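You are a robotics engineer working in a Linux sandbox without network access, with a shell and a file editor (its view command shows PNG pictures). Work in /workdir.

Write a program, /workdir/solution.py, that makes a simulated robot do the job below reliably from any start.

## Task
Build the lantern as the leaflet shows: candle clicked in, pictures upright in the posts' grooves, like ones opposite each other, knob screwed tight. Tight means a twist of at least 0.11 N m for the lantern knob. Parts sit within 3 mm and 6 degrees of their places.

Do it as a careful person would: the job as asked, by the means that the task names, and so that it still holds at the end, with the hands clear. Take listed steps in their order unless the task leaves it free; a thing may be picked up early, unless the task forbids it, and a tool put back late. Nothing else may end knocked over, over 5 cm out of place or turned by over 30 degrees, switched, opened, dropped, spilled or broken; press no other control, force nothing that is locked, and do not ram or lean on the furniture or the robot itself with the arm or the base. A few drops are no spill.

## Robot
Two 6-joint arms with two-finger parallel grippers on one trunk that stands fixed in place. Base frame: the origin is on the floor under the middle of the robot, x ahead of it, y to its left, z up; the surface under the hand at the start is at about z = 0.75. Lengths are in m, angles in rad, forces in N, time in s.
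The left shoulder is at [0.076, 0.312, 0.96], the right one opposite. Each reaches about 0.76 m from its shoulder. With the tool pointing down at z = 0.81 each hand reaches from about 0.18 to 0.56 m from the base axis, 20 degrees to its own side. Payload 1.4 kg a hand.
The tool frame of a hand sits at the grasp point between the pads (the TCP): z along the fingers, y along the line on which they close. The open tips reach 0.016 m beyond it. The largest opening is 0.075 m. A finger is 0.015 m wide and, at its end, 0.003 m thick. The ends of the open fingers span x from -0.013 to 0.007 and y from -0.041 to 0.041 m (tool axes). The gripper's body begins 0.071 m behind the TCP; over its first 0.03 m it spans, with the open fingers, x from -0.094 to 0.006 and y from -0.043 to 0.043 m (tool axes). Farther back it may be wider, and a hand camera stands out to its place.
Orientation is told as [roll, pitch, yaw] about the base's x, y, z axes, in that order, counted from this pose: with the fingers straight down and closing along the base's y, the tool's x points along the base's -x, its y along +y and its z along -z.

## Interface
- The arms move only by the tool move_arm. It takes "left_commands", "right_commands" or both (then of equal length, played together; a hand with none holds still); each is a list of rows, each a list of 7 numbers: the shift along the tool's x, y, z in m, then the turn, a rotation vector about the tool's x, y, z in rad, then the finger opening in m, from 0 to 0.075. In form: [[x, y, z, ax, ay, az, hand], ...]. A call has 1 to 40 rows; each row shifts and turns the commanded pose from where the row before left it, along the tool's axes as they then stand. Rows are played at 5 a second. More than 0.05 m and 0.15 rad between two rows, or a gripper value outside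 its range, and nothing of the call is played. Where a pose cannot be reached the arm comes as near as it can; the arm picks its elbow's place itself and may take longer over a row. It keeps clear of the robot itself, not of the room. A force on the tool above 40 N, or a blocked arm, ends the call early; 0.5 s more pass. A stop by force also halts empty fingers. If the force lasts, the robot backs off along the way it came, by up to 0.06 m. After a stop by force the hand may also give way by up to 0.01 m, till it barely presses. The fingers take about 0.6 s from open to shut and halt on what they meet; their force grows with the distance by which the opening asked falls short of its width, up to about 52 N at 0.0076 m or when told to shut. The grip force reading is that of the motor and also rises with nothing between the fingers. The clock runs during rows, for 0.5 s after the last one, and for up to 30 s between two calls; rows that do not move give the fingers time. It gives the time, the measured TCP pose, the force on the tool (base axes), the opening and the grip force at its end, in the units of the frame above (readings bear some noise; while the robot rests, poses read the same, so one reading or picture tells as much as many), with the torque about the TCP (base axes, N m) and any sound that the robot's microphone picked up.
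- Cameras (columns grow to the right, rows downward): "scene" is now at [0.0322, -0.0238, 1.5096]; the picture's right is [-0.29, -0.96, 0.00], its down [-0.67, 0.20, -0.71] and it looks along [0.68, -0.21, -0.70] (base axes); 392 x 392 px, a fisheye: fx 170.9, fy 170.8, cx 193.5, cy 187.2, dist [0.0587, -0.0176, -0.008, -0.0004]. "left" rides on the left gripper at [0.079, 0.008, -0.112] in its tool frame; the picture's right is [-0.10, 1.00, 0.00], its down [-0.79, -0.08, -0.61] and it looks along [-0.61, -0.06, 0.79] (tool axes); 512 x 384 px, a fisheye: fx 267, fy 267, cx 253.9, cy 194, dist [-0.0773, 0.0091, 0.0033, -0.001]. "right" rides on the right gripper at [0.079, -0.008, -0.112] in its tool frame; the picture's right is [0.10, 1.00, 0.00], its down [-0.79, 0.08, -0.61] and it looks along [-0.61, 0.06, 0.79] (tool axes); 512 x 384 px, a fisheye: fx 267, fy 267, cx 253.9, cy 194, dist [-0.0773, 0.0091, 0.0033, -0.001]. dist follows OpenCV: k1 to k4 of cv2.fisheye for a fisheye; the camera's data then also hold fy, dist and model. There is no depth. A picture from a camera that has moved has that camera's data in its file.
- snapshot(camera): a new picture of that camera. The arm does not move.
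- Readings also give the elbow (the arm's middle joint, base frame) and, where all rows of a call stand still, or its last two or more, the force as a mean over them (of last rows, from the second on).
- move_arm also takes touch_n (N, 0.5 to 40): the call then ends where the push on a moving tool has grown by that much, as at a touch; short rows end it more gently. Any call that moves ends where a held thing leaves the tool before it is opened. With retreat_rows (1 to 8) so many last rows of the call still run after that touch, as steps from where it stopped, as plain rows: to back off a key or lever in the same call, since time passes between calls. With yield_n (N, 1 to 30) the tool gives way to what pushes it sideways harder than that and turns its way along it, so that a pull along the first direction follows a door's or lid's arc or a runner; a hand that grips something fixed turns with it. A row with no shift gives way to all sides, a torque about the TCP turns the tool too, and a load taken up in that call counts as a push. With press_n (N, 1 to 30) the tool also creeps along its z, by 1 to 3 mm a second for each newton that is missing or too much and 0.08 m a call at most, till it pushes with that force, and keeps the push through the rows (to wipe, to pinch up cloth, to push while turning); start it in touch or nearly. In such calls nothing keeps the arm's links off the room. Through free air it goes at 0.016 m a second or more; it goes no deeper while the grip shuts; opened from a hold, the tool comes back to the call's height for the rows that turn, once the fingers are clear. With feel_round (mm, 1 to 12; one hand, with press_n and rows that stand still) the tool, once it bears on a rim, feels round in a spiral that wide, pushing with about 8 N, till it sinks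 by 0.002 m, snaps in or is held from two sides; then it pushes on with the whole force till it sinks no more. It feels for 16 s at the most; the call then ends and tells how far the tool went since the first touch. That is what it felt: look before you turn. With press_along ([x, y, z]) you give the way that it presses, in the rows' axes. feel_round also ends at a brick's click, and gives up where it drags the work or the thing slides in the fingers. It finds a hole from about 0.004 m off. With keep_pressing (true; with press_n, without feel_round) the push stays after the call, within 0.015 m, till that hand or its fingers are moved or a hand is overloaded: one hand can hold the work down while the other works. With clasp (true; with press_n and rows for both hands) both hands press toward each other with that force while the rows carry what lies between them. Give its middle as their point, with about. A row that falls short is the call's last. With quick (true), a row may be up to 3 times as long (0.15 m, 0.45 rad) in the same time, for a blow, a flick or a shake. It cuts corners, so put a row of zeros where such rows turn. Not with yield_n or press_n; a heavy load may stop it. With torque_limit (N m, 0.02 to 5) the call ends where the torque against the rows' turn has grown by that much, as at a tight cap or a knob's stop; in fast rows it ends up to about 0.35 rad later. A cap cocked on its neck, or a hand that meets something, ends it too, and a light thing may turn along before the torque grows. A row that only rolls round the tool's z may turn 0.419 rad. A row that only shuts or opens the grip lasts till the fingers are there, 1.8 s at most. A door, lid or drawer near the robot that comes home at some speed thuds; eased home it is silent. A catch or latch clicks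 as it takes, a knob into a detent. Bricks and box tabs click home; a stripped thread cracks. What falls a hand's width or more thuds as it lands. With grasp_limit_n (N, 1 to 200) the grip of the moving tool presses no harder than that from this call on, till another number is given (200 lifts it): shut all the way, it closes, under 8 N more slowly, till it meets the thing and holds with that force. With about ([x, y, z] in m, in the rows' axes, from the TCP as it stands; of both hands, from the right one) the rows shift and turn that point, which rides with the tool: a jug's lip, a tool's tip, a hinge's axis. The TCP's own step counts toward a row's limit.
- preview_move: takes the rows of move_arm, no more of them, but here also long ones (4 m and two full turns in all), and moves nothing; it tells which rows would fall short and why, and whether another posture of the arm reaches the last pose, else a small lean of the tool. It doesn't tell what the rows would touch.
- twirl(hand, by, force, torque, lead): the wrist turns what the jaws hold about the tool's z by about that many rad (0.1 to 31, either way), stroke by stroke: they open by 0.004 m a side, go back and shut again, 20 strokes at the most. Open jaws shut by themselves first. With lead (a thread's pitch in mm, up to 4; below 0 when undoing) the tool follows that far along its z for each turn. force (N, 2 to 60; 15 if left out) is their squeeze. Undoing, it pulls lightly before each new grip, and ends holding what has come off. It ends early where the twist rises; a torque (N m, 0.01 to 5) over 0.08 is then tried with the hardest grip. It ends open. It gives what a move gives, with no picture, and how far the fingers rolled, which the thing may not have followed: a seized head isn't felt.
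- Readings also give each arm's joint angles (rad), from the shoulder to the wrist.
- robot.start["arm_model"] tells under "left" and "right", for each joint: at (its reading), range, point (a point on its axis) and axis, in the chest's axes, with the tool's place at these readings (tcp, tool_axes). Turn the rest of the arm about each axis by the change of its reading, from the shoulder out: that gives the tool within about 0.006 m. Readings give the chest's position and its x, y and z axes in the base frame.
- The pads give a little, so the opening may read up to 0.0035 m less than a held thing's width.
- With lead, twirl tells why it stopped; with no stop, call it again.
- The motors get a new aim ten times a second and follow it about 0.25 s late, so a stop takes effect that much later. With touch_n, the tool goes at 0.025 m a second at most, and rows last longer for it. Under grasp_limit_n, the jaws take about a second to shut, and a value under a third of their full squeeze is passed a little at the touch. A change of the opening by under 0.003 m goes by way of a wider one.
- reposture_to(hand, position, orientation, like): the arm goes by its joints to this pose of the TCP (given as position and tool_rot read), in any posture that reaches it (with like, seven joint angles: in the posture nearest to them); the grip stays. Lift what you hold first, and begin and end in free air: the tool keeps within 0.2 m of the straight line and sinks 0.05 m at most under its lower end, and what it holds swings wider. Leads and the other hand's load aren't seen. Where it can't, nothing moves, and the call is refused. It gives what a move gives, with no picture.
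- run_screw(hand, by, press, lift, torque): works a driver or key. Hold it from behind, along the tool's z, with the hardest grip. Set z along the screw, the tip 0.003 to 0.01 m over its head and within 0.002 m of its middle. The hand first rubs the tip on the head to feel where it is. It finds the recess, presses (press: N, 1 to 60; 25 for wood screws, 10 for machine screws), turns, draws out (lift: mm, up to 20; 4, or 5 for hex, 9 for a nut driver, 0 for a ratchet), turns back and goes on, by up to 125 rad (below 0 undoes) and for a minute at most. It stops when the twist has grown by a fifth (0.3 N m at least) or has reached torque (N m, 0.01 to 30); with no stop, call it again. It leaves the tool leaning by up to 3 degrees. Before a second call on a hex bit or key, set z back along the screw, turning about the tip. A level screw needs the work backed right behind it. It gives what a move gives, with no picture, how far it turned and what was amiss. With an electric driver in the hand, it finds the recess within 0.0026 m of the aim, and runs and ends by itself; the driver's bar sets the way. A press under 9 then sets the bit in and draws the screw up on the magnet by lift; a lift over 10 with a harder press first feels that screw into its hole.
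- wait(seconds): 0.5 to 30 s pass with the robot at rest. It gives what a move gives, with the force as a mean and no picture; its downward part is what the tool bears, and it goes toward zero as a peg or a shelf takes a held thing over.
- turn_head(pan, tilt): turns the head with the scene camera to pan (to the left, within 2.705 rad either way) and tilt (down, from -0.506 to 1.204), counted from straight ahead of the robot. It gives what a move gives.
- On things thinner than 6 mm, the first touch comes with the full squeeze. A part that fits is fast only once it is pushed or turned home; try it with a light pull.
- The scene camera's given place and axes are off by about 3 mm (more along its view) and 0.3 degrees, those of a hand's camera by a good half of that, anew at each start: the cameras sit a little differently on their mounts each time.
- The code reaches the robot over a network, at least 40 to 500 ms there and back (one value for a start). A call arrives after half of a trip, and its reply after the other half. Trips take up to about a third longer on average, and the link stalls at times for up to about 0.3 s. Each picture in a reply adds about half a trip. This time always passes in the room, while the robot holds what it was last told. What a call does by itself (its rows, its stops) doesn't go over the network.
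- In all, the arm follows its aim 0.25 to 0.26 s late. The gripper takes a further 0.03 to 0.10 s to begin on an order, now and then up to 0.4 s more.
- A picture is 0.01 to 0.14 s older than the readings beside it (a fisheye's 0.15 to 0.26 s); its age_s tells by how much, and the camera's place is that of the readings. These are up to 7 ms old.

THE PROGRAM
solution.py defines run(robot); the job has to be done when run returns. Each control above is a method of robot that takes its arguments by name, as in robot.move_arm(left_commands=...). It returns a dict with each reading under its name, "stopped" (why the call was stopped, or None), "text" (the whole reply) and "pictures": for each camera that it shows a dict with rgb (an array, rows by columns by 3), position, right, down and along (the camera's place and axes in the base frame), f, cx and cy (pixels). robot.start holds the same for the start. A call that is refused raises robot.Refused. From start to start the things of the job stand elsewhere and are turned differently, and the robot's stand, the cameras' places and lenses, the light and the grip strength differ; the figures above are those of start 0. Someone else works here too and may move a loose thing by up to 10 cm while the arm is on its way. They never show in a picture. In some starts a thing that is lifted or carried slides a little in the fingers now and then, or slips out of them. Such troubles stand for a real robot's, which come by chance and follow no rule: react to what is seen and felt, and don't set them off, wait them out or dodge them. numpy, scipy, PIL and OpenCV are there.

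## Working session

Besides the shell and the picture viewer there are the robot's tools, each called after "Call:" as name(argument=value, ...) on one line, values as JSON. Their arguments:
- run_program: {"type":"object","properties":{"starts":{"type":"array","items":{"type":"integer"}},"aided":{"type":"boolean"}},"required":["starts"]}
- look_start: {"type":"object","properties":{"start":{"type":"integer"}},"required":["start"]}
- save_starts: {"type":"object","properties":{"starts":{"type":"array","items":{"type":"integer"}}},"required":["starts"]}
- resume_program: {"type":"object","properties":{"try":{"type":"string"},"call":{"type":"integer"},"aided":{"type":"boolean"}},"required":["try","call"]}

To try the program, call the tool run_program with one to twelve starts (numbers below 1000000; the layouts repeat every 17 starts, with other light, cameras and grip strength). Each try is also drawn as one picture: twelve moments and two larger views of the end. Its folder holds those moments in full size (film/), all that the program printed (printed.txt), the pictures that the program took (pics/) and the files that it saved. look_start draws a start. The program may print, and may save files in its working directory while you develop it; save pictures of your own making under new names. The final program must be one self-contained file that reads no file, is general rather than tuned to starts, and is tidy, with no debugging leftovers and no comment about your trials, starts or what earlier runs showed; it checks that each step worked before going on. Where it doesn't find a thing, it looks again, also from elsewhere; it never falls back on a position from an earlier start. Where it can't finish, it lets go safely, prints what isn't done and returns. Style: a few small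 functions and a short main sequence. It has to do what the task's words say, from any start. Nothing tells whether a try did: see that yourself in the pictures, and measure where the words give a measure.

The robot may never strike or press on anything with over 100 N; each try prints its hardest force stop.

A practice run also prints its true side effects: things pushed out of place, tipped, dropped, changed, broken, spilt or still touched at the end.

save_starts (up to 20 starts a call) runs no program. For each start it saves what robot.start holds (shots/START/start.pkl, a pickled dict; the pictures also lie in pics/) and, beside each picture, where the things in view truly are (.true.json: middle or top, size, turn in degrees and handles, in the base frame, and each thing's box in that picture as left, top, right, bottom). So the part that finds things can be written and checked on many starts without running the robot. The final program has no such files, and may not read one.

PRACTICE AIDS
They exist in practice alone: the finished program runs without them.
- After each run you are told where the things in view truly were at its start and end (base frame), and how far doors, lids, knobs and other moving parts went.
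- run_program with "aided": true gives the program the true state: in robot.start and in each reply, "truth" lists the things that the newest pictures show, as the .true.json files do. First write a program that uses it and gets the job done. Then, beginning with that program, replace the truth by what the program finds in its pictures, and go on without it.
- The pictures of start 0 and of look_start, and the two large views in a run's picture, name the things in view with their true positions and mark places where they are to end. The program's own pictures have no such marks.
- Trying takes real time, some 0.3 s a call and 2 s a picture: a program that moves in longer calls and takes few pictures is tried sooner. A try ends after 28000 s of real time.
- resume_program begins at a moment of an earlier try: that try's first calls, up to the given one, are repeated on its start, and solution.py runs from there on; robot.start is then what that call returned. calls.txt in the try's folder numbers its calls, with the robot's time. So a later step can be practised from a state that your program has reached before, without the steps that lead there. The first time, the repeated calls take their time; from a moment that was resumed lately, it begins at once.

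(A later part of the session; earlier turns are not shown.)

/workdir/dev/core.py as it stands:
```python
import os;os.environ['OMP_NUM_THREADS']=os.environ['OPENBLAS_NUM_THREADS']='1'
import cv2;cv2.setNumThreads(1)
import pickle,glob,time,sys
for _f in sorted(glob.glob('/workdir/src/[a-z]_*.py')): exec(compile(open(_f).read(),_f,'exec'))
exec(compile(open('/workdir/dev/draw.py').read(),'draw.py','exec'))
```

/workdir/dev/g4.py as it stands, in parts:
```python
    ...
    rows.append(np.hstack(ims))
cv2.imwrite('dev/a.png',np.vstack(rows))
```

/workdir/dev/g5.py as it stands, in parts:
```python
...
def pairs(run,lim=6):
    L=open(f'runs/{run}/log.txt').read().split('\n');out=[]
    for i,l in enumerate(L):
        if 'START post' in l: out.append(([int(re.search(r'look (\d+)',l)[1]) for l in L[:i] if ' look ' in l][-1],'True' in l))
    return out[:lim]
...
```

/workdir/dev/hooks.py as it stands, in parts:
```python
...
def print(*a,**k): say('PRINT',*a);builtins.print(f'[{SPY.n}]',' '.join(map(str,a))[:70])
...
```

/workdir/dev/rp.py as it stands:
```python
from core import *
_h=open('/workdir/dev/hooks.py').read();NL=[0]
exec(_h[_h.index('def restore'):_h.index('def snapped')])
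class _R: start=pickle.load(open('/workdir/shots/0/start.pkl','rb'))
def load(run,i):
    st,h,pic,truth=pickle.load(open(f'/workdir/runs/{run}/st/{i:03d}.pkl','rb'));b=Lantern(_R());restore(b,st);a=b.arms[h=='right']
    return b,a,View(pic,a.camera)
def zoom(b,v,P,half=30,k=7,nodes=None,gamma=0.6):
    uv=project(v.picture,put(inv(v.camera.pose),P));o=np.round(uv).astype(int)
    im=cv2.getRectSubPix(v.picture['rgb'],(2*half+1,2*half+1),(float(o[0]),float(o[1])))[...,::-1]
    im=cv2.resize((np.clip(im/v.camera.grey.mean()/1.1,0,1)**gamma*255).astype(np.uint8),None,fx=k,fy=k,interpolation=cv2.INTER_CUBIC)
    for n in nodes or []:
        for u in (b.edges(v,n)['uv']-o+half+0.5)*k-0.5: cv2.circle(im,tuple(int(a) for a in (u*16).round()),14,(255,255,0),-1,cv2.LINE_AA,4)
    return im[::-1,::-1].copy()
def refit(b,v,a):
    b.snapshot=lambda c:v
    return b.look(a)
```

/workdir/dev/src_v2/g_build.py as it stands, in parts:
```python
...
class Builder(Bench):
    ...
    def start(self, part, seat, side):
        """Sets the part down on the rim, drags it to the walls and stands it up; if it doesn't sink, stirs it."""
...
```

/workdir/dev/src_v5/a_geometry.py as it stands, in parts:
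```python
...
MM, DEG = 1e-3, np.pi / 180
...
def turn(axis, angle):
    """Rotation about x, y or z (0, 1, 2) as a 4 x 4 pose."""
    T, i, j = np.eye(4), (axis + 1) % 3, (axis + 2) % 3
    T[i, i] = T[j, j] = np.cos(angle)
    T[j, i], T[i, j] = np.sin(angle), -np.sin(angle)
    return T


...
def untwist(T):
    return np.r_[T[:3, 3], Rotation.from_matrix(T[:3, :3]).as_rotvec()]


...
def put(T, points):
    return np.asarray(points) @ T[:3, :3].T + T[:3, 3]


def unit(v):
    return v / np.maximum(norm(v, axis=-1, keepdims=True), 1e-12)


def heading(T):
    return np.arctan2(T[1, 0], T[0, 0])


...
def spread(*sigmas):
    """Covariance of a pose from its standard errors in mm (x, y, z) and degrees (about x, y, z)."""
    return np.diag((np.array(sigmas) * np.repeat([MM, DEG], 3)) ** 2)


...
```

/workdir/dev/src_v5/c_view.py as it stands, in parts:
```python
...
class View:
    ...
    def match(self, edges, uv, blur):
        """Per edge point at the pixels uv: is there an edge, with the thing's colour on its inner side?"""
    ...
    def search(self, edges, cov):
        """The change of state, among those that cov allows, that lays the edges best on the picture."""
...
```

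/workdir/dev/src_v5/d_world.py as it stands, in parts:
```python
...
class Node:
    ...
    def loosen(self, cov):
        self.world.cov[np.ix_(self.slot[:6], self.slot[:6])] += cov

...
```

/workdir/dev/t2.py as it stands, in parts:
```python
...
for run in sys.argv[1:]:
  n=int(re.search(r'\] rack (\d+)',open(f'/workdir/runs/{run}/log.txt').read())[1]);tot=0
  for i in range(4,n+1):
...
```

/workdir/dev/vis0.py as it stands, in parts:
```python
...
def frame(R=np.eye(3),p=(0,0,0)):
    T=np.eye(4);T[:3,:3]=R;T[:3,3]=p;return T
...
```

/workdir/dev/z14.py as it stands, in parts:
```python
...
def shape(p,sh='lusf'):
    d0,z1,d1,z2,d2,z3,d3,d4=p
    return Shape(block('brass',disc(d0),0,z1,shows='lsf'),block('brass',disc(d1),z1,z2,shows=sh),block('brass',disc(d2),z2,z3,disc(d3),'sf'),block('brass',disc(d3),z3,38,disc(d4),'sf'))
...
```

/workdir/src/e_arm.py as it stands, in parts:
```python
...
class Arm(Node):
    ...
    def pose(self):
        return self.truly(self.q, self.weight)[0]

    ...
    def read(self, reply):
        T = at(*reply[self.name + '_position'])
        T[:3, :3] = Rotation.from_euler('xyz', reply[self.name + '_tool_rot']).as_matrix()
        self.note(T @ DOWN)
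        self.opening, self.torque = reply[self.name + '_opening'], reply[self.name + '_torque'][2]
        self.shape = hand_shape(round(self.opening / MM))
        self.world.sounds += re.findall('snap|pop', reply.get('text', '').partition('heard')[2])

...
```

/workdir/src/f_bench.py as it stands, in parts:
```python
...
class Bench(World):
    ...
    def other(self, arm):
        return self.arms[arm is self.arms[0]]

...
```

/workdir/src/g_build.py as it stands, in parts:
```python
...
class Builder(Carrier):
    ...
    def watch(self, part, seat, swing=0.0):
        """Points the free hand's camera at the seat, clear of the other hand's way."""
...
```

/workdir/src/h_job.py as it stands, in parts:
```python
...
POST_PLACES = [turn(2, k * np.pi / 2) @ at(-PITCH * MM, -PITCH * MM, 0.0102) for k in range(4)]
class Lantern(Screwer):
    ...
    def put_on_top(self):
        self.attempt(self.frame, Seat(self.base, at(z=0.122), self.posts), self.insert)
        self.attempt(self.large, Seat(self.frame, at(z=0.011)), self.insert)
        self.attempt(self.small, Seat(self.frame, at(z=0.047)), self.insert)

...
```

```bash
cd /workdir; cat > dev/w3.py <<'E'
import glob,re,sys
for f in sorted(glob.glob('runs/02[6-9]_*/log.txt')):
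    t=open(f).read();m=re.search(r'TAKE top frame(?!.*TAKE top frame).*?(INSERTED top|\Z)',t,re.S)
    if not m or 'STEP put_on_top' not in t[:m.start()]: continue
    b=m[0];pr=re.findall(r'pressed 1 \[([^\]]*)\]',b);al=re.findall(r'aligned \[([^\]]*)\]',b);tk=re.search(r'took top frame (\w+) \S+ tilt (\d+)',b)
    z=[float(p.split()[2]) for p in pr];miss=[x for x in z if x>8]
    print(f[5:16],tk and tk[1][0]+tk[2],len(pr),'ok' if m[1] else 'NO','z %.1f'%(sum(miss)/len(miss)) if miss else '',' last aligned',' '.join(al[-1].split()) if al else '',' last',' '.join(pr[-1].split()) if pr else '')
E
python3 dev/w3.py; for s in 57 61; do sed -n '/STEP screw/,$p' runs/029_start$s/log.txt | grep -E "STOP|PRINT|SOUND" | cut -c1-200 | head -5; done
```

```text
027_start29 r24 1 ok   last aligned -0.32 0.4 -1.17 -0.04 0.55 -0.07  last -0.6 0.12 3.34 0.16 0.51 -0.4
027_start31 r23 1 ok   last aligned -1.86 -0.46 -1. -0.06 0.11 -0.  last -2.39 -0.3 3.62 -0.02 0.09 -0.27
027_start33 r23 1 ok   last aligned 0.05 0.16 0.72 -0.12 0.1 0.17  last -1.12 1.19 3.83 -0.06 0.32 0.
027_start36 r24 1 ok   last aligned -0.04 0.78 -1.36 0.12 0.26 0.23  last -0.86 0.99 3.62 0.21 0.38 0.19
027_start37 r24 2 ok z 11.1  last aligned -0.21 -0.42 0.33 -0.03 0.44 0.38  last 1.43 0.84 3.56 0.25 -0.32 -0.12
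027_start38 r34 1 ok   last aligned 0.11 -0.74 0.28 0.38 0.02 0.12  last 0.5 -0.25 2.44 -0.05 -0.12 -0.08
027_start39 r20 10 ok z 11.8  last aligned 0.85 0.55 0.34 0.07 0.1 -0.18  last 1.35 0.7 3.63 0.23 -0.09 -0.1
028_start40 r24 1 ok   last aligned -0. 1.02 0.12 0.14 0.08 -0.25  last -1.58 1.7 4.67 0.27 0.2 -0.34
028_start42 r29 1 ok   last aligned -0.45 0.16 1.86 0.08 -0.1 -0.09  last -1.93 -2.15 2.57 -0.25 0.48 -0.15
028_start43 l24 1 ok   last aligned -0.36 0.48 -0.88 0.57 0.07 0.16  last -0.95 1.8 4.74 0.52 0.32 0.36
028_start44 r28 2 ok z 11.4  last aligned -2.37 1.09 -0.08 0.04 0.24 0.09  last -1.37 0.6 3.26 0.1 0.23 -0.09
028_start45 r24 4 ok z 12.6  last aligned -1.45 1.16 0.4 -0.17 -0. -0.22  last -1.91 -0.25 2.24 -0.1 0.04 -0.29
028_start47 r24 1 ok   last aligned 0.76 -0.12 0.1 0.08 -0.06 0.19  last -1.07 1.48 3.19 0.48 0.27 -0.23
028_start50 r24 1 ok   last aligned -0.48 -0.33 0.92 -0.27 -0.08 -0.17  last -2.91 0.44 2.92 -0.03 0.14 -0.14
028_start51 r29 1 ok   last aligned -1.06 0.54 -1.02 0.1 0.14 0.12  last -2.82 -2.22 3.95 -0.26 0.65 0.11
028_start52 r19 1 ok   last aligned -1.5 0.15 -2.54 -0.08 0.27 -0.93  last -4.12 0.84 2.27 0.38 0.72 -0.91
028_start55 r34 33 NO z 13.8  last aligned 0.7 1.11 1.09 0.17 -0.14 -0.28  last -1.85 5.3 13.75 1.12 0.59 -0.04
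029_start48 r24 1 ok   last aligned -1.18 0.24 0.41 -0.12 -0.15 0.01  last -2.49 0.52 3.15 0.2 0.27 -0.42
029_start53 r24 29 NO z 13.5  last aligned -1.29 0.11 -0.99 -0.34 0. -0.16  last 3.91 -1.6 13.04 -0.35 -1.33 -0.26
029_start57 r23 1 ok   last aligned 0.36 -0.28 0.05 -0. 0.11 -0.1  last -1.77 -0.26 3.72 0.23 0.3 -0.15
029_start59 r29 31 NO z 12.9  last aligned -0.82 0.17 0.04 0.28 0.31 0.17  last 0.3 -5.4 12.39 -0.84 -0.1 0.5
029_start60 l24 1 ok   last aligned 0.08 -0.32 1.95 0.07 -0.22 -0.45  last -0.6 1.42 2.03 0.27 0.28 -0.32
029_start61 r28 1 ok   last aligned -1.09 0.6 1.15 -0.03 0.06 -0.06  last -2.31 0.66 3.74 -0.05 -0.06 -0.27
029_start62 r24 2 ok z 13.1  last aligned -1.34 0.17 -0.87 -0.21 0.14 -0.28  last -1.64 0.47 3.22 0.16 0.02 -0.11
029_start66 r23 1 ok   last aligned 0.19 0.61 -0.52 0.26 0.43 0.68  last -1.88 0.81 3.41 0.44 0.92 0.52
029_start68 r28 1 ok   last aligned -0.88 0.06 -0.28 -0.1 0.33 -0.03  last -0.08 -1.16 4.76 -0.25 0.51 -0.11
029_start72 r24 5 ok z 12.7  last aligned -1.67 -0.07 -0.61 0.01 0.33 -0.27  last 0.15 0.94 4.12 -0.08 0.02 0.06
029_start75 r24 1 ok   last aligned -0.58 -0.54 0.7 -0.25 -0. 0.45  last -2.33 0.03 3.22 0.04 0.41 0.34
[739 1683s]    STOP move_arm stopped in row 22 (right hand): the held thing left the tool; the commanded pose is now the measured one stopped in row 22 (right hand): the held thing left the tool; the 
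[746 1701s]    STOP move_arm stopped in row 26 (right hand): the held thing left the tool; the commanded pose is now the measured one stopped in row 26 (right hand): the held thing left the tool; the 
[753 1719s]    STOP move_arm stopped in row 19 (right hand): the held thing left the tool; the commanded pose is now the measured one stopped in row 19 (right hand): the held thing left the tool; the 
[760 1735s]    STOP move_arm stopped in row 21 (right hand): the held thing left the tool; the commanded pose is now the measured one stopped in row 21 (right hand): the held thing left the tool; the 
[776 1781s] PRINT end, real 3247 cpu 149
[704 1572s]    STOP move_arm stopped in row 26 (left hand): the held thing left the tool; the commanded pose is now the measured one stopped in row 26 (left hand): the held thing left the tool; the co
[712 1593s]    STOP move_arm stopped in row 28 (left hand): the held thing left the tool; the commanded pose is now the measured one stopped in row 28 (left hand): the held thing left the tool; the co
[719 1611s]    STOP move_arm stopped in row 27 (left hand): the held thing left the tool; the commanded pose is now the measured one stopped in row 27 (left hand): the held thing left the tool; the co
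[726 1630s]    STOP move_arm stopped in row 29 (left hand): the held thing left the tool; the commanded pose is now the measured one stopped in row 29 (left hand): the held thing left the tool; the co
[733 1649s]    STOP move_arm stopped in row 28 (left hand): the held thing left the tool; the commanded pose is now the measured one stopped in row 28 (left hand): the held thing left the tool; the co
```

```bash
cd /workdir; for s in 53 59; do sed -n '/TAKE top frame/,$p' runs/029_start$s/log.txt | grep -E "look [0-9]|aligned|watch|START" | cut -c1-150 | head -22; done
```

```text
[525 1094s] look 174 right bas0.78 lar0.95 top0.88 sma0.96 pos0.71 pos0.80 fis0.86 blo0.68 kno0.90
[527 1097s] look 175 right bas0.77 lar0.90 top0.87 sma0.94 pos0.00! pos0.73 blo0.69 kno0.88
[531 1102s] look 176 right bas0.78 lar1.18 top0.80 top0.81 sma0.95 pos0.67 pos0.81 blo0.71 kno0.90
[534 1109s] look 177 left bas0.80 rac0.65 pos0.72 pos0.89 pos0.79 pos0.31! fis0.84 fis0.88 blo0.81 blo0.99
[534 1109s] watch 0.282
[537 1120s] look 178 left bas0.78 top0.81 top0.81 rac0.75 pos0.69 pos0.84 pos0.74 blo0.95
[538 1120s] look 179 right top0.82 top0.82 pos0.79
[541 1125s] look 180 left bas0.77 top0.83 top0.83 rac0.74 pos0.80 pos0.82 pos0.73 blo0.96
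[542 1125s] look 181 right top0.81 top0.81 rac0.65
[546 1133s] look 182 left bas0.79 top0.83 top0.83 rac0.70 pos0.87 pos0.84 pos0.76 blo0.98
[547 1133s] look 183 right top0.81 top0.82 rac0.64 pos0.82
[547 1133s] aligned [-0.27 -0.81 -1.18 -0.34 -0.17  0.06]
[556 1149s]   START top frame 0 False [ 3.85 -2.85 13.49 -0.53 -0.77  0.5 ] 
[559 1152s] look 184 left bas0.78 top0.80 top0.80 rac0.73 pos0.88 pos0.83 pos0.76 blo0.97
[560 1152s] look 185 right top0.83 top0.83 pos0.82 fis0.69
[563 1157s] look 186 left bas0.78 top0.82 top0.82 rac0.78 pos0.63 pos0.82 pos0.75 blo0.92
[564 1157s] look 187 right top0.82 top0.81 rac0.64 pos0.78
[566 1161s] look 188 left bas0.78 top0.81 top0.81 rac0.73 pos0.82 pos0.84 pos0.75 blo0.96
[567 1161s] look 189 right top0.81 top0.81 rac0.63 pos0.78
[569 1165s] look 190 left bas0.78 top0.81 top0.81 rac0.73 pos0.82 pos0.84 pos0.76 blo0.96
[570 1165s] look 191 right top0.81 top0.81 rac0.63 pos0.78
[570 1165s] aligned [-1.91 -1.02 -0.89 -0.35 -0.15 -0.47]
[561 1067s] look 183 right bas0.73 lar1.03 top0.93 sma0.96 pos0.70 pos0.73 pos0.82 fis0.95 blo0.90 kno1.16
[563 1070s] look 184 right bas0.70 lar0.99 top0.92 sma0.95 pos0.68 pos0.80 fis1.06 blo0.76 kno1.14
[570 1081s] look 185 right bas0.73 lar1.28 top0.85 top0.85 sma0.97 pos0.76 pos0.82 fis1.03 blo0.79 kno1.13
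[573 1087s] look 186 left bas0.65 rac0.70 pos0.83 pos0.84 pos0.77 pos0.79 fis0.99 fis1.04 blo0.74 blo0.50
[573 1087s] watch 0.312
[576 1094s] look 187 left bas0.64 top0.78 top0.77 rac0.73 pos0.81 pos0.81 pos0.74 fis0.93 blo0.36!
[577 1094s] look 188 right top0.89 top0.89 rac0.76
[579 1097s] look 189 left bas0.64 top0.79 top0.79 rac0.73 pos0.84 pos0.83 pos0.73 fis0.94
[580 1097s] look 190 right lar1.07 top0.89 top0.89 rac0.75
[580 1097s] aligned [-1.11 -0.22 -0.63 -0.19  0.22  0.47]
[592 1118s]   START top frame 0 False [ 0.87 -6.7  12.81 -1.41 -0.32 -0.53] 
[595 1120s] look 191 left bas0.63 top0.77 top0.77 rac0.72 pos0.80 pos0.83 pos0.75 fis0.96 blo0.17!
[596 1120s] look 192 right top0.90 top0.91 rac0.76 blo0.86
[601 1128s] look 193 left bas0.63 top0.80 top0.80 rac0.70 pos0.80 pos0.86 pos0.76 fis0.96
[602 1128s] look 194 right top0.90 top0.90 rac0.76
[604 1132s] look 195 left bas0.63 top0.79 top0.79 rac0.70 pos0.79 pos0.85 pos0.65 fis0.98
[605 1132s] look 196 right lar1.07 top0.91 top0.91 rac0.74
[605 1132s] aligned [ 0.19  0.15 -0.37 -0.15 -0.04  0.06]
[617 1152s]   START top frame 1 False [ 1.45 -8.58 12.72 -1.7  -0.17 -0.72] 
[620 1155s] look 197 left bas0.63 top0.79 top0.79 rac0.73 pos0.82 pos0.79 pos0.73 fis0.95 blo0.54
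[621 1155s] look 198 right lar1.05 top0.93 top0.93 rac0.71 pos0.83 blo0.73
[623 1157s] look 199 left bas0.63 top0.79 top0.79 rac0.70 pos0.82 pos0.84 pos0.75 fis1.00
```

```bash
cd /workdir; cat > dev/w4.py <<'E'
from rp import *
ims=[]
for run,ns in (('029_start53',(182,183,184)),('029_start59',(189,190,191))):
    row=[]
    for i in ns:
        b,a,v=load(run,i);v=refit(b,v,a);P=put(b.base.pose,[0,0,0.125])
        z=zoom(b,v,P,half=100,k=3,nodes=[b.frame,*b.posts,b.base]);row.append(z)
    ims.append(np.hstack(row))
cv2.imwrite('dev/a.png',np.vstack(ims))
E
python3 dev/w4.py
```

```text
(no output)
```

View /workdir/dev/a.png

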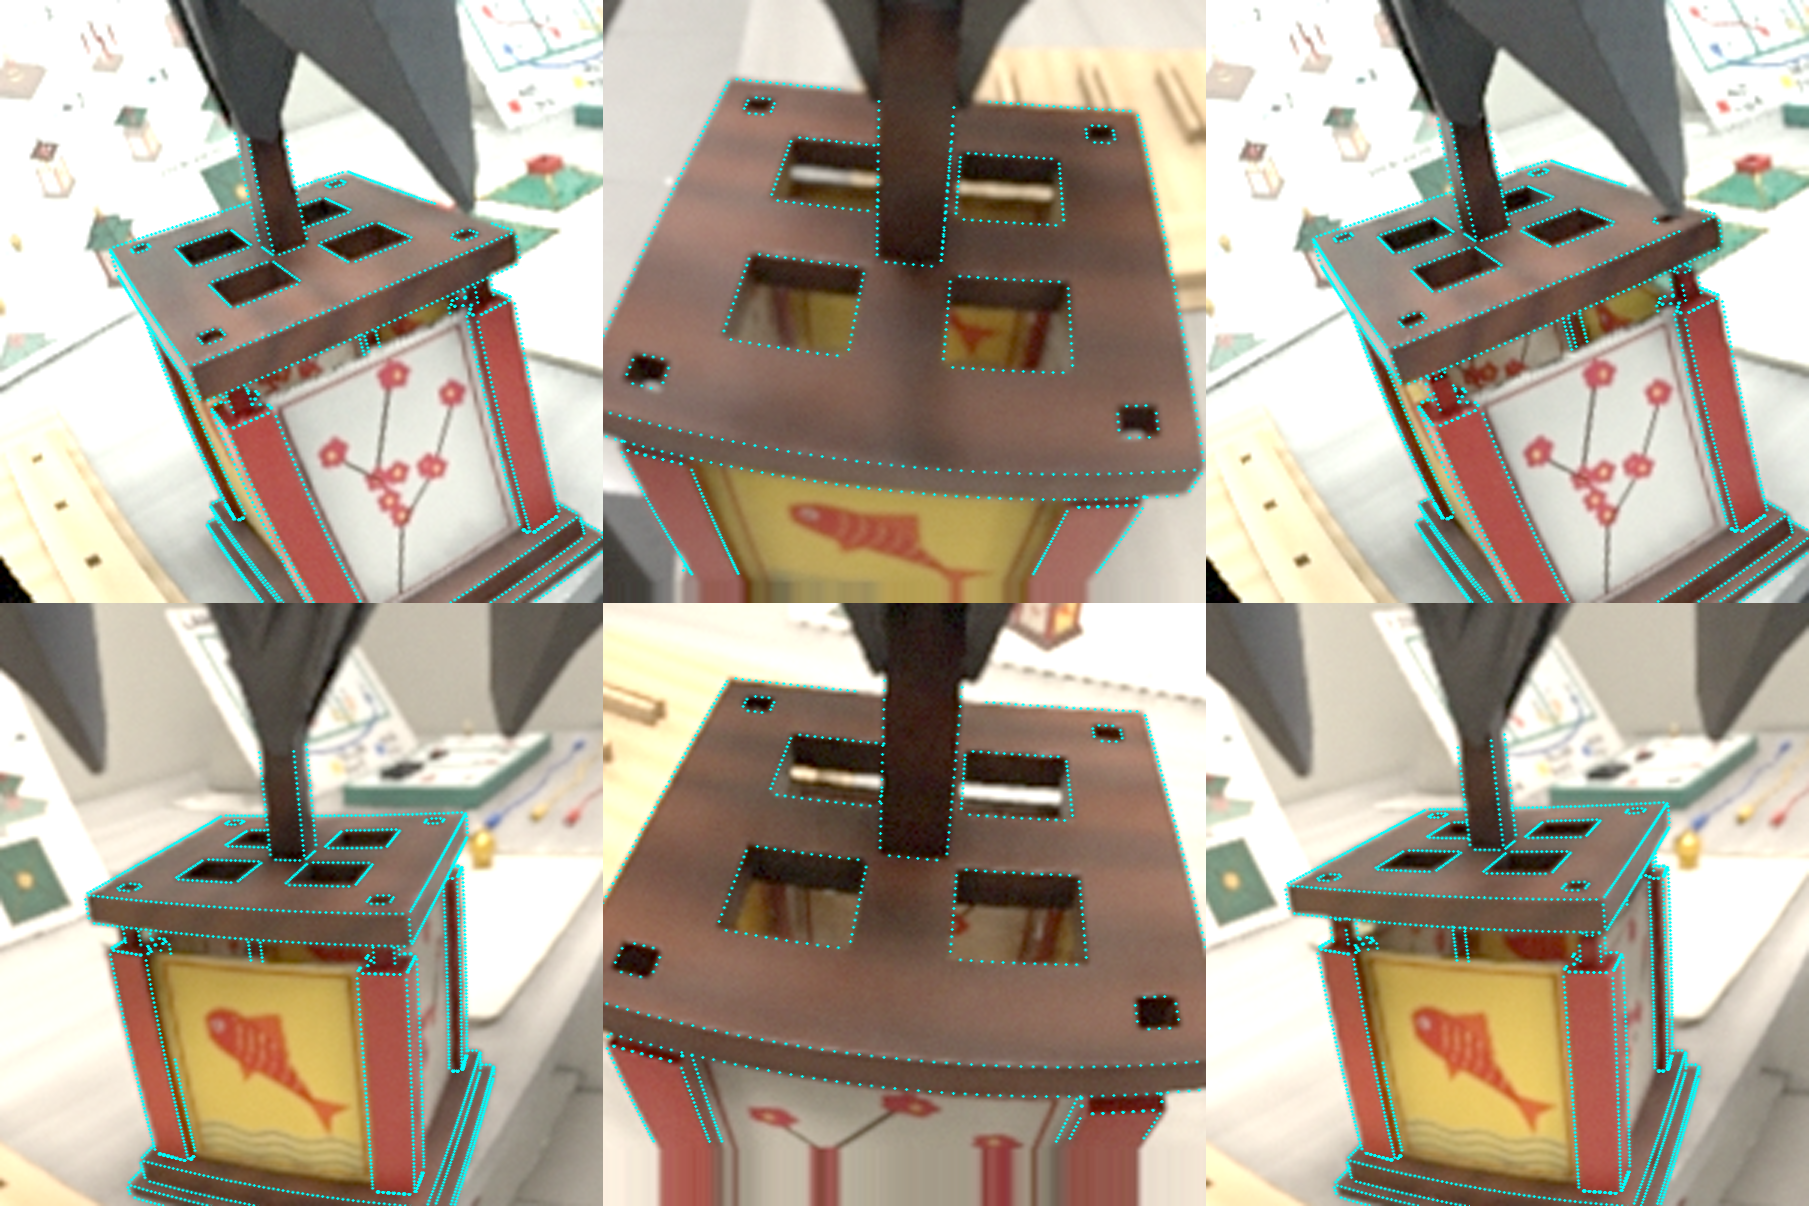

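```bash
cd /workdir; cat > dev/w5.py <<'E'
from rp import *
import re
np.set_printoptions(precision=1,suppress=True,linewidth=220)
for f in sorted(glob.glob('runs/02[7-9]_*/log.txt')):
    t=open(f).read();m=re.search(r'STEP put_on_top.*?took top frame(.*?)(INSERTED top|\Z)',t,re.S)
    if not m: continue
    n=len(re.findall('pressed 1',m[1]));i=int(re.findall(r'look (\d+)',m[1][:m[1].index('aligned')])[-1]);run=f.split('/')[1]
    b,a,v=load(run,i);B=inv(b.base.pose)
    tops=[(put(B@p.pose,[0,0,0.123])-put(P,[0,0,0.123]))/MM for p,P in zip(b.posts,POST_PLACES)]
    print(run,f'{n:2d}',*tops,np.array([heading(B@p.pose@inv(P))/DEG for p,P in zip(b.posts,POST_PLACES)]))
E
python3 dev/w5.py; python3 - <<'E'
import pickle,re
t=open('/workdir/runs/028_start55/log.txt').read();m=re.search(r'took top frame(.*)',t,re.S)[1]
ls=re.findall(r'look (\d+) left|(aligned .*)',m)
for (i,_),(j,al) in list(zip(ls,ls[1:]))[:40]:
    if al and i:
        tr=pickle.load(open(f'/workdir/runs/028_start55/st/{int(i):03d}.pkl','rb'))[3]
        print(al,[(x['name'][-5:],*x['centre'],x['yaw'],x['tilt']) for x in tr if x['name'] in('top frame','lantern post','lantern base')])
E
```

```text
027_start29  1 [-0.4 -0.8  0.2] [-0.2 -0.8  0.4] [ 0.4 -0.3  1. ] [-0.4 -0.5  0.8] [-1.1 -4.1 -0.2 -0.3]
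027_start31  1 [-0.2 -0.9  0.2] [ 0.1 -0.6  0.4] [ 0.8 -0.   1. ] [ 0.1 -0.1  1. ] [-0.7  0.3 -2.5  0.8]
027_start33  1 [-0.8 -0.5  0.5] [-0.5 -0.9  0.4] [ 0.4 -0.2  0.9] [-0.3  0.2  0.7] [ 3.3 -4.2 -0.5  0.5]
027_start36  1 [-1.6 -0.9 -0.1] [-1.  -1.2  0.5] [-1.3 -0.1  0.9] [-2.  -0.3 -0.1] [ 1.8 -4.   0.7  4.1]
027_start37  2 [0.6 0.4 1. ] [1.4 0.2 0.3] [ 1.5 -0.2  0.4] [0.7 1.4 0.9] [-0.7  0.9 -1.6 -0.5]
027_start38  1 [ 0.1 -0.   0.4] [ 0.4 -0.3  0.2] [0.5 0.1 0.7] [0.1 0.5 0.8] [-2.3  2.  -1.6  0.1]
027_start39 10 [1.1 0.5 0.6] [ 0.8 -0.2  0.4] [0.9 0.6 0.5] [0.5 0.4 0.3] [-1.9 -0.6 -1.  -0.5]
028_start40  1 [ 0.6 -0.8  0.5] [ 1.3 -0.7 -0.1] [ 1.  -0.2  0.5] [ 0.4 -0.6  1. ] [-0.1 -1.3 -1.3 -1.6]
028_start42  1 [-0.5 -0.8  0.3] [ 0.4 -0.7 -0.1] [ 0.6 -0.2  0.5] [ 0.2 -0.6  0.6] [ 0.7  0.9 -2.2 -1.9]
028_start43  1 [-0.6 -1.   0.5] [ 0.8 -1.5  0.2] [ 0.6 -0.3  0.6] [-0.3 -0.7  0.3] [ 2.7  0.  -0.1  3.2]
028_start44  2 [-0.2  0.6  0.5] [ 0.9 -0.   0.6] [0.4 0.7 0.4] [-0.3  1.   0.4] [-3.5  0.4 -0.4 -2.5]
028_start45  4 [-0.1  0.7  0.2] [0.9 0.2 0.1] [ 1.1  0.8 -0.1] [0.  0.7 0.4] [-0.4  0.9 -1.6 -1.1]
028_start47  1 [ 0.2 -0.4  0.5] [ 0.6 -0.   0.2] [ 0.7 -0.1  0.4] [0.1 1.1 1. ] [-0.3  1.1 -1.3 -0.9]
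028_start50  1 [-0.9 -0.7  0.5] [-0.2 -0.7  0.1] [ 0.1 -0.9  0.7] [-0.9 -0.3  0.3] [-2.6 -4.1 -2.7 -0.3]
028_start51  1 [ 0.2 -1.5  0. ] [ 0.7 -1.2 -0.2] [ 0.6 -0.5  0.3] [ 0.4 -0.3  0.7] [ 0.4  1.3 -2.4  1.2]
028_start52  1 [ 0.3 -1.9  1.3] [ 0.2 -0.7  0.9] [1.5 0.3 0.6] [0.5 0.1 0.9] [-1.4  1.6  0.3  0. ]
028_start55 33 [-0.6 -0.5  0.3] [ 0.  -0.7  0.1] [ 0.6 -0.5  0.7] [-0.3  0.3  0.9] [-0.9  0.7 -4.3 -0.3]
029_start48  1 [-0.2 -0.1  0.8] [-0.5  0.3  1.2] [1.  0.7 0.5] [-0.3  0.5  0.6] [-0.2  0.1 -2.  -0.7]
029_start53 29 [-0.4 -0.3  0.4] [-0.1 -1.4  0.5] [-0.4 -0.3  0.6] [-0.6  0.2  0.5] [ 0.7 -4.1 -0.4  0.3]
029_start57  1 [-0.1 -0.6  0.3] [-0.1 -0.4  0.2] [0.3 0.  0.8] [-0.   0.3  0.8] [ 1.8 -1.3 -0.6 -0.3]
029_start59 31 [-0.2 -0.5  0.5] [ 0.4 -0.4  0.3] [1.  0.1 0.9] [ 0.1 -0.1  1.1] [ 1.3  0.3 -2.5  1.1]
029_start60  1 [-0.8 -0.8  0.7] [ 0.2 -1.4  0.4] [ 0.8 -0.7  0.6] [-0.1 -0.5  0.6] [ 0.5 -1.5 -2.3 -0.1]
029_start61  1 [0.2 0.4 0.6] [0.2 0.7 0.2] [0.2 1.  0.4] [-0.2  0.7  0.2] [-2.3  0.3 -1.1 -3.5]
029_start62  2 [ 0.2 -0.3  0.6] [ 0.4 -0.1  0.4] [0.9 0.9 0.1] [0.7 1.1 0.3] [-2.1  1.4 -2.1 -0.7]
029_start66  1 [ 0.4 -0.2 -0.1] [-0.1 -0.  -0.1] [0.4 0.4 0.3] [-0.3  0.7  0.6] [-0.3 -0.2 -0.6  0.2]
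029_start68  1 [ 0.5 -1.   0.6] [ 0.9 -0.6  0. ] [ 1.1 -0.4  0.3] [ 0.3 -0.2  0.8] [ 1.8  2.2 -0.9 -0.5]
029_start72  5 [-0.6 -0.3  0.3] [ 0.1 -0.3  0.3] [0.1 0.  0.4] [-0.8  0.3  0.7] [-0.1  3.1 -1.4  0.6]
029_start75  1 [-0.2 -0.5  0.7] [ 0.  -0.5  0.4] [0.6 0.1 0.4] [0.1 1.  0.7] [ 0.4  3.2 -1.2 -0.3]
aligned [ 0.92 -1.03 -0.06 -0.17 -0.37 -0.11] [(' base', 0.449, 0.041, 0.765, -80.0, 0), (' post', 0.395, 0.078, 0.822, -80.0, 0), (' post', 0.503, 0.004, 0.822, 100.0, 0), (' post', 0.412, -0.013, 0.822, 10.0, 0), (' post', 0.486, 0.094, 0.822, -172.0, 0), ('frame', 0.449, 0.04, 0.929, -170.0, 0)]
aligned [ 0.65  0.2  -0.15 -0.17 -0.12 -0.29] [(' base', 0.449, 0.041, 0.765, -80.0, 0), (' post', 0.396, 0.078, 0.822, -80.0, 0), (' post', 0.503, 0.004, 0.822, 100.0, 0), (' post', 0.412, -0.013, 0.822, 10.0, 0), (' post', 0.486, 0.095, 0.823, -170.0, 1), ('frame', 0.451, 0.04, 0.929, -170.0, 0)]
aligned [ 0.88  0.91 -0.41 -0.06 -0.05 -0.86] [(' base', 0.449, 0.041, 0.765, -80.0, 0), (' post', 0.396, 0.078, 0.822, -80.0, 0), (' post', 0.503, 0.004, 0.822, 100.0, 0), (' post', 0.412, -0.012, 0.822, 10.0, 0), (' post', 0.486, 0.095, 0.822, -170.0, 0), ('frame', 0.452, 0.039, 0.929, -171.0, 0)]
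aligned [0.25 0.43 0.93 0.46 0.21 0.17] [(' base', 0.449, 0.041, 0.765, -80.0, 0), (' post', 0.397, 0.079, 0.823, -79.0, 1), (' post', 0.503, 0.004, 0.822, 100.0, 0), (' post', 0.413, -0.012, 0.823, 10.0, 1), (' post', 0.487, 0.095, 0.823, -170.0, 0), ('frame', 0.454, 0.04, 0.929, -170.0, 1)]
aligned [ 0.88 -0.96  0.8   0.28 -0.03  0.21] [(' base', 0.449, 0.041, 0.765, -80.0, 0), (' post', 0.396, 0.079, 0.823, -80.0, 1), (' post', 0.503, 0.004, 0.822, 100.0, 0), (' post', 0.412, -0.012, 0.823, 10.0, 0), (' post', 0.486, 0.095, 0.823, -171.0, 0), ('frame', 0.45, 0.039, 0.929, -170.0, 0)]
aligned [ 0.46 -1.34  0.54 -0.03  0.2   0.2 ] [(' base', 0.449, 0.041, 0.765, -80.0, 0), (' post', 0.396, 0.079, 0.823, -79.0, 1), (' post', 0.503, 0.004, 0.822, 100.0, 0), (' post', 0.412, -0.012, 0.822, 10.0, 0), (' post', 0.486, 0.095, 0.823, -170.0, 0), ('frame', 0.451, 0.039, 0.929, -170.0, 0)]
aligned [ 0.52 -1.07  0.63 -0.36  0.   -0.63] [(' base', 0.449, 0.041, 0.765, -80.0, 0), (' post', 0.395, 0.078, 0.823, -80.0, 1), (' post', 0.503, 0.004, 0.822, 100.0, 0), (' post', 0.411, -0.012, 0.823, 10.0, 1), (' post', 0.487, 0.094, 0.822, -169.0, 0), ('frame', 0.45, 0.04, 0.929, -170.0, 0)]
aligned [-2.23  0.65 -0.14 -0.02 -0.06  3.19] [(' base', 0.449, 0.041, 0.765, -80.0, 0), (' post', 0.396, 0.078, 0.822, -80.0, 0), (' post', 0.503, 0.004, 0.822, 100.0, 0), (' post', 0.413, -0.012, 0.823, 10.0, 1), (' post', 0.486, 0.095, 0.822, -170.0, 0), ('frame', 0.451, 0.03, 0.929, -166.0, 0)]
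aligned [ 0.86 -0.41  1.02 -0.05 -0.34  0.15] [(' base', 0.449, 0.041, 0.765, -80.0, 0), (' post', 0.396, 0.078, 0.822, -79.0, 0), (' post', 0.503, 0.004, 0.822, 100.0, 0), (' post', 0.412, -0.012, 0.822, 10.0, 0), (' post', 0.487, 0.095, 0.822, -170.0, 0), ('frame', 0.451, 0.027, 0.929, -170.0, 1)]
```

```bash
cd /workdir; cat > dev/w6.py <<'E'
from rp import *
import re
np.set_printoptions(precision=1,suppress=True,linewidth=220)
for run in sys.argv[2:]:
    t=open(f'runs/{run}/log.txt').read();m=re.search(r'STEP put_on_top.*?took top frame.*?watch(.*?)(INSERTED top|\Z)',t,re.S)[1];print(run)
    for i,al in re.findall(r'look (\d+) left|(aligned|START)',m)[:int(sys.argv[1])]:
        if al: print('   ',al);continue
        b,a,v=load(run,int(i))
        for p,P in zip(b.posts,POST_PLACES): p.loosen(spread(0.1,0.1,0.1,1.5,1.5,1))
        v=refit(b,v,a);v=refit(b,v,a);B=inv(b.base.pose);F=B@b.frame.pose;k=round(heading(F)/(np.pi/2));F=F@turn(2,-k*np.pi/2)
        lean=[(put(B@p.pose,[0,0,0.123])-put(P,[0,0,0.123]))[:2]/MM if v.seen.get(p) else '-' for p,P in zip(b.posts,POST_PLACES)]
        print(i,'frame',F[:3,3]/MM-[0,0,122],untwist(F)[3:]/DEG,'tops',*lean)
E
python3 dev/w6.py 22 029_start53 029_start59
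```

```text
029_start53
178 frame [-2.6  1.4 19.6] [ 0.3  0.5 -0. ] tops - [-0.3 -2.1] [-2.9 -1.6] [-1.2 -0.9]
180 frame [-0.8  0.7 14.2] [ 0.2  0.3 -0.1] tops - [-0.2 -0.9] [-1.1  0.1] [-0.9 -0.7]
182 frame [ 0.5 -0.2 14.2] [-0.2 -0.2  0.2] tops - [ 0.2 -1.5] [-1.6  0.6] [-1.3 -0.9]
    aligned
    START
184 frame [ 1.3 -0.7 18.7] [-0.  -0.1  0.5] tops - [ 0.5 -0.6] [-0.6 -1.4] [-0.8 -0.5]
186 frame [-0.4  0.2 14.6] [ 0.  -0.2  0.3] tops - [ 0.3 -0.7] [-1.1 -1.3] [-1.4 -1.7]
188 frame [-0.9  0.3 14.3] [ 0.2 -0.1 -0.3] tops - [ 0.1 -0.2] [-1.  -0.9] [-1.4 -1.4]
190 frame [-1.2 -0.2 14.3] [-0.1 -0.2 -0.6] tops - [0.2 0.3] [-1.  -1.4] [-1.3 -1.1]
    aligned
    START
192 frame [ 2.6 -0.5 18.4] [ 0.1 -0.2 -0.4] tops - [ 0.4 -1.9] [-1.1 -0.2] [-1.3 -1.6]
194 frame [-1.2 -0.1 14.6] [-0.1 -0.2  0.2] tops - [ 1.4 -2.1] [-0.2 -1.9] [-1.5 -1.3]
196 frame [-0.4 -1.2 14.3] [-0.1 -0.3  0.2] tops - [ 1.2 -1.5] [-1.  -1.1] [-1.6 -1.4]
198 frame [-1.  -1.  14.1] [ 0.  -0.2 -0.3] tops - [-0.  -1.6] [ 0.1 -3. ] [-1.4 -1. ]
    aligned
    START
200 frame [-0.1  2.9 16.2] [ 0.7 -0.  -0.5] tops - [0.5 0.8] [-1.  -0.9] [-1.5 -1.8]
201 frame [ 0.1  3.  16.4] [ 0.6  0.2 -0.7] tops - [ 0.2 -0.3] [-0.8 -1.7] [-1.8 -2.1]
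203 frame [ 1.1 -1.7 14.4] [-0.1 -0.2 -0.2] tops - [ 2.6 -1.8] [ 1.1 -1.9] [-1.  -0.6]
205 frame [ 0.5 -1.7 14.3] [-0.1 -0.2 -0.5] tops - [ 2.6 -0.3] [ 0.9 -3.6] [-1.5 -1.4]
207 frame [-0.1 -1.6 14.4] [-0.  -0.1 -0.4] tops - [ 2.6 -0.9] [ 0.9 -3.6] [-1.7 -1.1]
029_start59
187 frame [-0.5 -1.1 19.8] [-0.1  1.  -0.9] tops [-1.1  2.2] - [ 0.6 -0.2] [ 1.5 -1.9]
189 frame [ 1.6 -0.3 13.3] [-0.  0. -0.] tops [-1.   1.4] - [3.2 0.5] [ 0.8 -1.1]
    aligned
    START
191 frame [ 3.7 -1.  16.8] [-0.1  0.9 -0.8] tops [-0.5  1.7] - [ 0.6 -0.7] [ 1.  -0.6]
193 frame [-1.8 -0.5 13.5] [ 0.   0.5 -0.3] tops [-0.7  2.5] - [ 1.3 -0.2] [ 0.9 -0.2]
195 frame [ 0.7 -0.4 13.7] [ 0.1  0.  -0.3] tops [-0.5  2. ] - [ 0.9 -0.8] [3.4 1.2]
    aligned
    START
197 frame [ 6.9  0.  18.7] [ 0.   0.5 -0.9] tops [-0.3  0.3] - [ 0.  -0.3] [ 1.7 -0.5]
199 frame [ 1.7 -1.7 13.9] [ 0.   0.1 -0.5] tops [-2.5  1.3] - [ 0.5 -1. ] [-1.9 -1.4]
201 frame [-1.8 -2.4 15.7] [-0.2  0.5 -0.2] tops [-1.   2.2] - [ 0.6 -0.2] [ 1.2 -0.3]
203 frame [ 0.5 -1.4 16. ] [ 0.   0.2 -0.1] tops [-0.9  1.1] - [ 0.8 -0.7] [ 0.9 -0.7]
    aligned
    START
205 frame [ 3.3 -3.2 15.2] [-0.4  2.  -1.3] tops [0.5 0.4] - [ 0.  -0.4] [0.7 0.4]
206 frame [ 3.2 -2.8 15.7] [-0.5  2.  -1.2] tops [ 0.7 -0.1] - [ 0.6 -0.4] [0.9 0.1]
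208 frame [ 1.3  0.1 13.9] [ 0.2  0.  -0.4] tops [0.  0.4] - [0.5 1. ] [2.1 2.7]
    aligned
    START
210 frame [ 2.9 -1.6 14.5] [-0.4  0.9 -0.6] tops [ 0.8 -0.1] - [ 5.2 -1.1] [ 1.3 -0.1]
212 frame [ 0.3  0.  13.8] [ 0.2  0.4 -0.3] tops [1.3 0.4] - [ 0.9 -0.1] [2.4 1.8]
```

```bash
cd /workdir; cat > dev/w7.py <<'E'
from rp import *
import re
np.set_printoptions(precision=1,suppress=True,linewidth=220)
name,tn,hn,dz=sys.argv[1],sys.argv[1],sys.argv[2],float(sys.argv[3])
for f in sorted(glob.glob('runs/02[78]_*/log.txt')):
    t=open(f).read();m=re.search(r'STEP put_on_top.*?took '+name+r' (\w+).*?watch(.*?)(HOME True|THREAD|\Z)',t,re.S)
    if not m: continue
    run=f.split('/')[1];L=re.findall(r'look (\d+) '+m[1],m[2]);E=[];n=len(re.findall('pressed',m[2]))
    for i in L[:4]:
        b,a,v=load(run,int(i));tr=pickle.load(open(f'runs/{run}/st/{int(i):03d}.pkl','rb'))[3];v=refit(b,v,a)
        tr2=pickle.load(open(f'runs/{run}/st/{int(i)-1:03d}.pkl','rb'))[3];T={x['name'].replace('lantern ',''):np.array(x['centre']) for x in list(tr2)+list(tr)}
        if name not in T or hn not in T: continue
        p,h=[next(x for x in b.nodes if x.name==k) for k in (name,hn)]
        if p.parent not in b.arms: continue
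        e=(put(p.pose,p.shape.middle)-put(h.pose,h.shape.middle)-T[name]+T[hn])/MM
        w=b.other(a).camera.pose[:3,3]-p.pose[:3,3];d=unit(w[:2]);E.append([e[:2]@d,e[:2]@[-d[1],d[0]],e[2]])
    print(run,m[1][0],f'{n:2d}','elev %.0f dist %.0f'%(np.arctan2(w[2],norm(w[:2]))/DEG,norm(w)*100),'mean',np.mean(E,0),'|',*np.array(E))
E
python3 dev/w7.py "top frame" base 0
```

```text
027_start29 r  2 elev 25 dist 28 mean [-1.6 -0.3  1. ] | [-1.5 -0.4  1.2] [-1.9 -0.3  1.3] [-1.5 -0.3  0.5]
027_start31 r  2 elev 22 dist 28 mean [-1.3  1.   1.4] | [-1.7  0.7  1.5] [-1.2  1.1  1.1] [-1.   1.   1.4] [-1.4  1.   1.5]
027_start33 r  2 elev 21 dist 32 mean [-1.5 -1.5  0.6] | [-1.3 -1.5  1.2] [-1.6 -1.5  0.2] [-1.6 -1.5  0.4]
027_start36 r  2 elev 25 dist 29 mean [-2.2  0.3  0.8] | [-2.1 -0.2  0.8] [-2.3  0.3  1.1] [-2.2  0.9  0.4]
027_start37 r  3 elev 20 dist 32 mean [-0.9 -1.5  0.7] | [-0.5 -1.8  1.2] [-0.5 -1.2  0.8] [-1.8 -1.4  0. ]
027_start38 r  2 elev 20 dist 32 mean [-0.7 -1.1  1.9] | [-0.9 -1.4  2.5] [-0.8 -0.7  1.8] [-0.6 -1.2  1.4]
027_start39 r 11 elev 21 dist 86 mean [-3.1 -2.4  0.1] | [-3.1 -2.4  0.1]
028_start40 r  2 elev 21 dist 32 mean [-0.6 -1.2  1.1] | [-0.4 -1.1  1.8] [-0.7 -1.7  0.4] [-0.  -0.8  1.6] [-1.2 -1.1  0.5]
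028_start42 r  2 elev 21 dist 32 mean [-1.  -1.5  0.3] | [-0.9 -1.7  0.2] [-1.1 -1.1  0.4] [-1.4 -1.7  0.4] [-0.7 -1.6  0.1]
028_start43 l  2 elev 26 dist 29 mean [-3.  -0.7  0.7] | [-2.6 -0.7  1.1] [-2.7  0.1  0.6] [-3.7 -1.4  0.5]
028_start44 r  3 elev 28 dist 34 mean [-0.7 -1.   1.1] | [-0.7 -0.9  0.9] [-0.3 -1.1  1.3] [-0.7 -1.3  0.8] [-1.1 -0.7  1.4]
028_start45 r  5 elev 22 dist 28 mean [-0.7 -0.3  0.9] | [-0.8  0.1  1.5] [-0.2 -1.1  0.9] [-0.2 -1.   0.5] [-1.5  0.7  0.7]
028_start47 r  2 elev 26 dist 49 mean [-3.5 -4.2  1. ] | [-3.5 -4.2  1. ]
028_start50 r  2 elev 20 dist 32 mean [-2.4 -1.9  1. ] | [-3.5 -2.2  0.8] [-2.5 -1.7  1.4] [-1.3 -1.9  0.7]
028_start51 r  2 elev 19 dist 31 mean [-0.7 -1.2  0.3] | [-1.  -1.4  0.3] [-0.5 -0.9  0.1] [-0.6 -1.3  0.5] [-0.7 -1.1  0.5]
028_start52 r  2 elev 32 dist 31 mean [-2.3  1.3  0.7] | [-2.4  0.4  0.7] [-2.3  1.8  0. ] [-2.3  1.4  1.1] [-2.3  1.7  0.9]
028_start55 r 33 elev 18 dist 31 mean [-0.7 -1.1  1.1] | [-2.1 -1.1  0.6] [-0.3 -1.1  1. ] [ 0.1 -1.   1.2] [-0.7 -1.   1.4]
```

```bash
cd /workdir; sed -i 's|        w=b.other(a).camera|        if name=="top frame": S=Seat(b.base,at(z=0.122),b.posts).pose;e=e-(S[:3,3]-put(b.base.pose,[0,0,0.122]))/MM\n        w=b.other(a).camera|; s/L\[:4\]/L[:int(sys.argv[4])]/' dev/w7.py; python3 dev/w7.py "top frame" base 0 4 | cut -c1-140
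```

```text
027_start29 r  2 elev 25 dist 28 mean [-1.  -0.3  1. ] | [-0.9 -0.4  1.2] [-1.3 -0.3  1.3] [-1.  -0.3  0.5]
027_start31 r  2 elev 22 dist 28 mean [-1.1  0.7  1.4] | [-1.6  0.4  1.5] [-1.   0.8  1.1] [-0.8  0.7  1.4] [-1.1  0.7  1.5]
027_start33 r  2 elev 21 dist 32 mean [-1.1 -1.4  0.6] | [-0.9 -1.5  1.2] [-1.2 -1.4  0.2] [-1.2 -1.4  0.4]
027_start36 r  2 elev 25 dist 29 mean [-1.1 -0.8  0.8] | [-1.1 -1.3  0.8] [-1.3 -0.9  1.1] [-1.1 -0.2  0.4]
027_start37 r  3 elev 20 dist 32 mean [-0.5 -0.5  0.7] | [-0.1 -0.7  1.2] [-0.  -0.2  0.8] [-1.4 -0.4  0. ]
027_start38 r  2 elev 20 dist 32 mean [-0.7 -0.8  1.9] | [-0.9 -1.1  2.5] [-0.7 -0.4  1.8] [-0.5 -0.9  1.4]
027_start39 r 11 elev 21 dist 86 mean [-3.7 -2.3  0.1] | [-3.7 -2.3  0.1]
028_start40 r  2 elev 21 dist 32 mean [ 0.2 -0.6  1.1] | [ 0.4 -0.5  1.8] [ 0.2 -1.1  0.4] [ 0.8 -0.2  1.6] [-0.4 -0.6  0.5]
028_start42 r  2 elev 21 dist 32 mean [-0.5 -1.6  0.3] | [-0.4 -1.8  0.2] [-0.6 -1.1  0.4] [-0.8 -1.8  0.4] [-0.1 -1.6  0.1]
028_start43 l  2 elev 26 dist 29 mean [-2.1 -0.8  0.8] | [-1.8 -0.9  1.2] [-1.8 -0.1  0.6] [-2.8 -1.5  0.5]
028_start44 r  3 elev 28 dist 34 mean [-0.2 -0.7  1.1] | [-0.4 -0.5  0.9] [ 0.2 -0.8  1.3] [-0.2 -1.   0.8] [-0.6 -0.4  1.4]
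028_start45 r  5 elev 22 dist 28 mean [-0.4  0.4  0.9] | [-0.6  0.8  1.5] [ 0.1 -0.4  0.9] [ 0.1 -0.3  0.5] [-1.2  1.4  0.7]
028_start47 r  2 elev 26 dist 49 mean [-3.2 -3.8  1. ] | [-3.2 -3.8  1. ]
028_start50 r  2 elev 20 dist 32 mean [-1.6 -1.8  1. ] | [-2.7 -2.   0.8] [-1.7 -1.5  1.4] [-0.5 -1.8  0.7]
028_start51 r  2 elev 19 dist 31 mean [ 0.2 -1.1  0.3] | [-0.1 -1.4  0.3] [ 0.4 -0.9  0.1] [ 0.4 -1.2  0.5] [ 0.3 -1.   0.5]
028_start52 r  2 elev 32 dist 31 mean [-1.6  1.2  0.7] | [-1.7  0.5  0.8] [-1.6  1.8  0. ] [-1.6  1.2  1.1] [-1.6  1.3  0.9]
028_start55 r 33 elev 18 dist 31 mean [-0.6 -1.3  1.1] | [-1.9 -1.2  0.6] [-0.1 -1.3  0.9] [ 0.3 -1.2  1.2] [-0.5 -1.3  1.4]
```

```bash
cd /workdir; cat > dev/w8.py <<'E'
import glob,re
tot=0
for f in sorted(glob.glob('runs/02[1-9]_*/log.txt')):
    t=open(f).read();k=0;ev=[];last=None
    for l in t.split('\n'):
        m=re.match(r'\[\d+ (\d+)s\] (.*)',l)
        if not m: continue
        if m[2].startswith('took'): k+=1;last=(m[2].split()[1],int(m[1]))
        if 'THREAD' in l: break
        if ('STOP' in l and 'left the tool' in l) or 'slipped out' in l: ev.append(f'OUT#{k} {last and last[0]} +{last and int(m[1])-last[1]}s t={m[1]}')
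    tot+=k
    if ev: print(f[5:16],k,ev)
print(tot,len(glob.glob('runs/02[1-9]_*/log.txt')))
E
python3 dev/w8.py; sed -n '/TAKE knob/,$p' runs/029_start66/log.txt | cut -c1-200 | head -12
```

```text
021_start3/ 9 ['OUT#2 candle +8s t=132']
025_start2/ 0 ['OUT#0 None +Nones t=549']
027_start29 14 ['OUT#0 None +Nones t=203']
027_start39 15 ['OUT#11 top +20s t=894']
028_start47 15 ['OUT#11 top +9s t=928']
029_start56 5 ['OUT#1 base +4s t=209', 'OUT#5 post +10s t=491']
540 63
[572 1181s] TAKE knob [0.225, -0.3, 0.753]
[575 1189s] look 193 right bas0.77 pos0.74 kno0.90
[576 1191s]    STOP move_arm None right hand out of reach, approached as far as the arm can: row 2 (row 2: the arm would meet the robot's body; short by 0.007 m and 0.0 rad) 
[577 1192s] PRINT the right arm was stopped: out of reach
[577 1192s] locate knob True
[580 1202s] look 194 right bas0.70 lar1.06 pos0.75 pos0.80 blo0.67 kno1.19
[580 1202s] TAKE knob [0.225, -0.3, 0.753]
[581 1208s]    STOP move_arm None right hand out of reach, approached as far as the arm can: row 22 (row 22: the arm would meet the robot's body; short by 0.006 m and 0.105 rad) 
[582 1209s] PRINT the right arm was stopped: out of reach
[582 1209s] locate knob True
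[585 1214s] look 195 right bas0.68 lar1.05 pos0.75 pos0.80 blo0.68 kno1.19
[585 1214s] TAKE knob [0.225, -0.3, 0.753]
```

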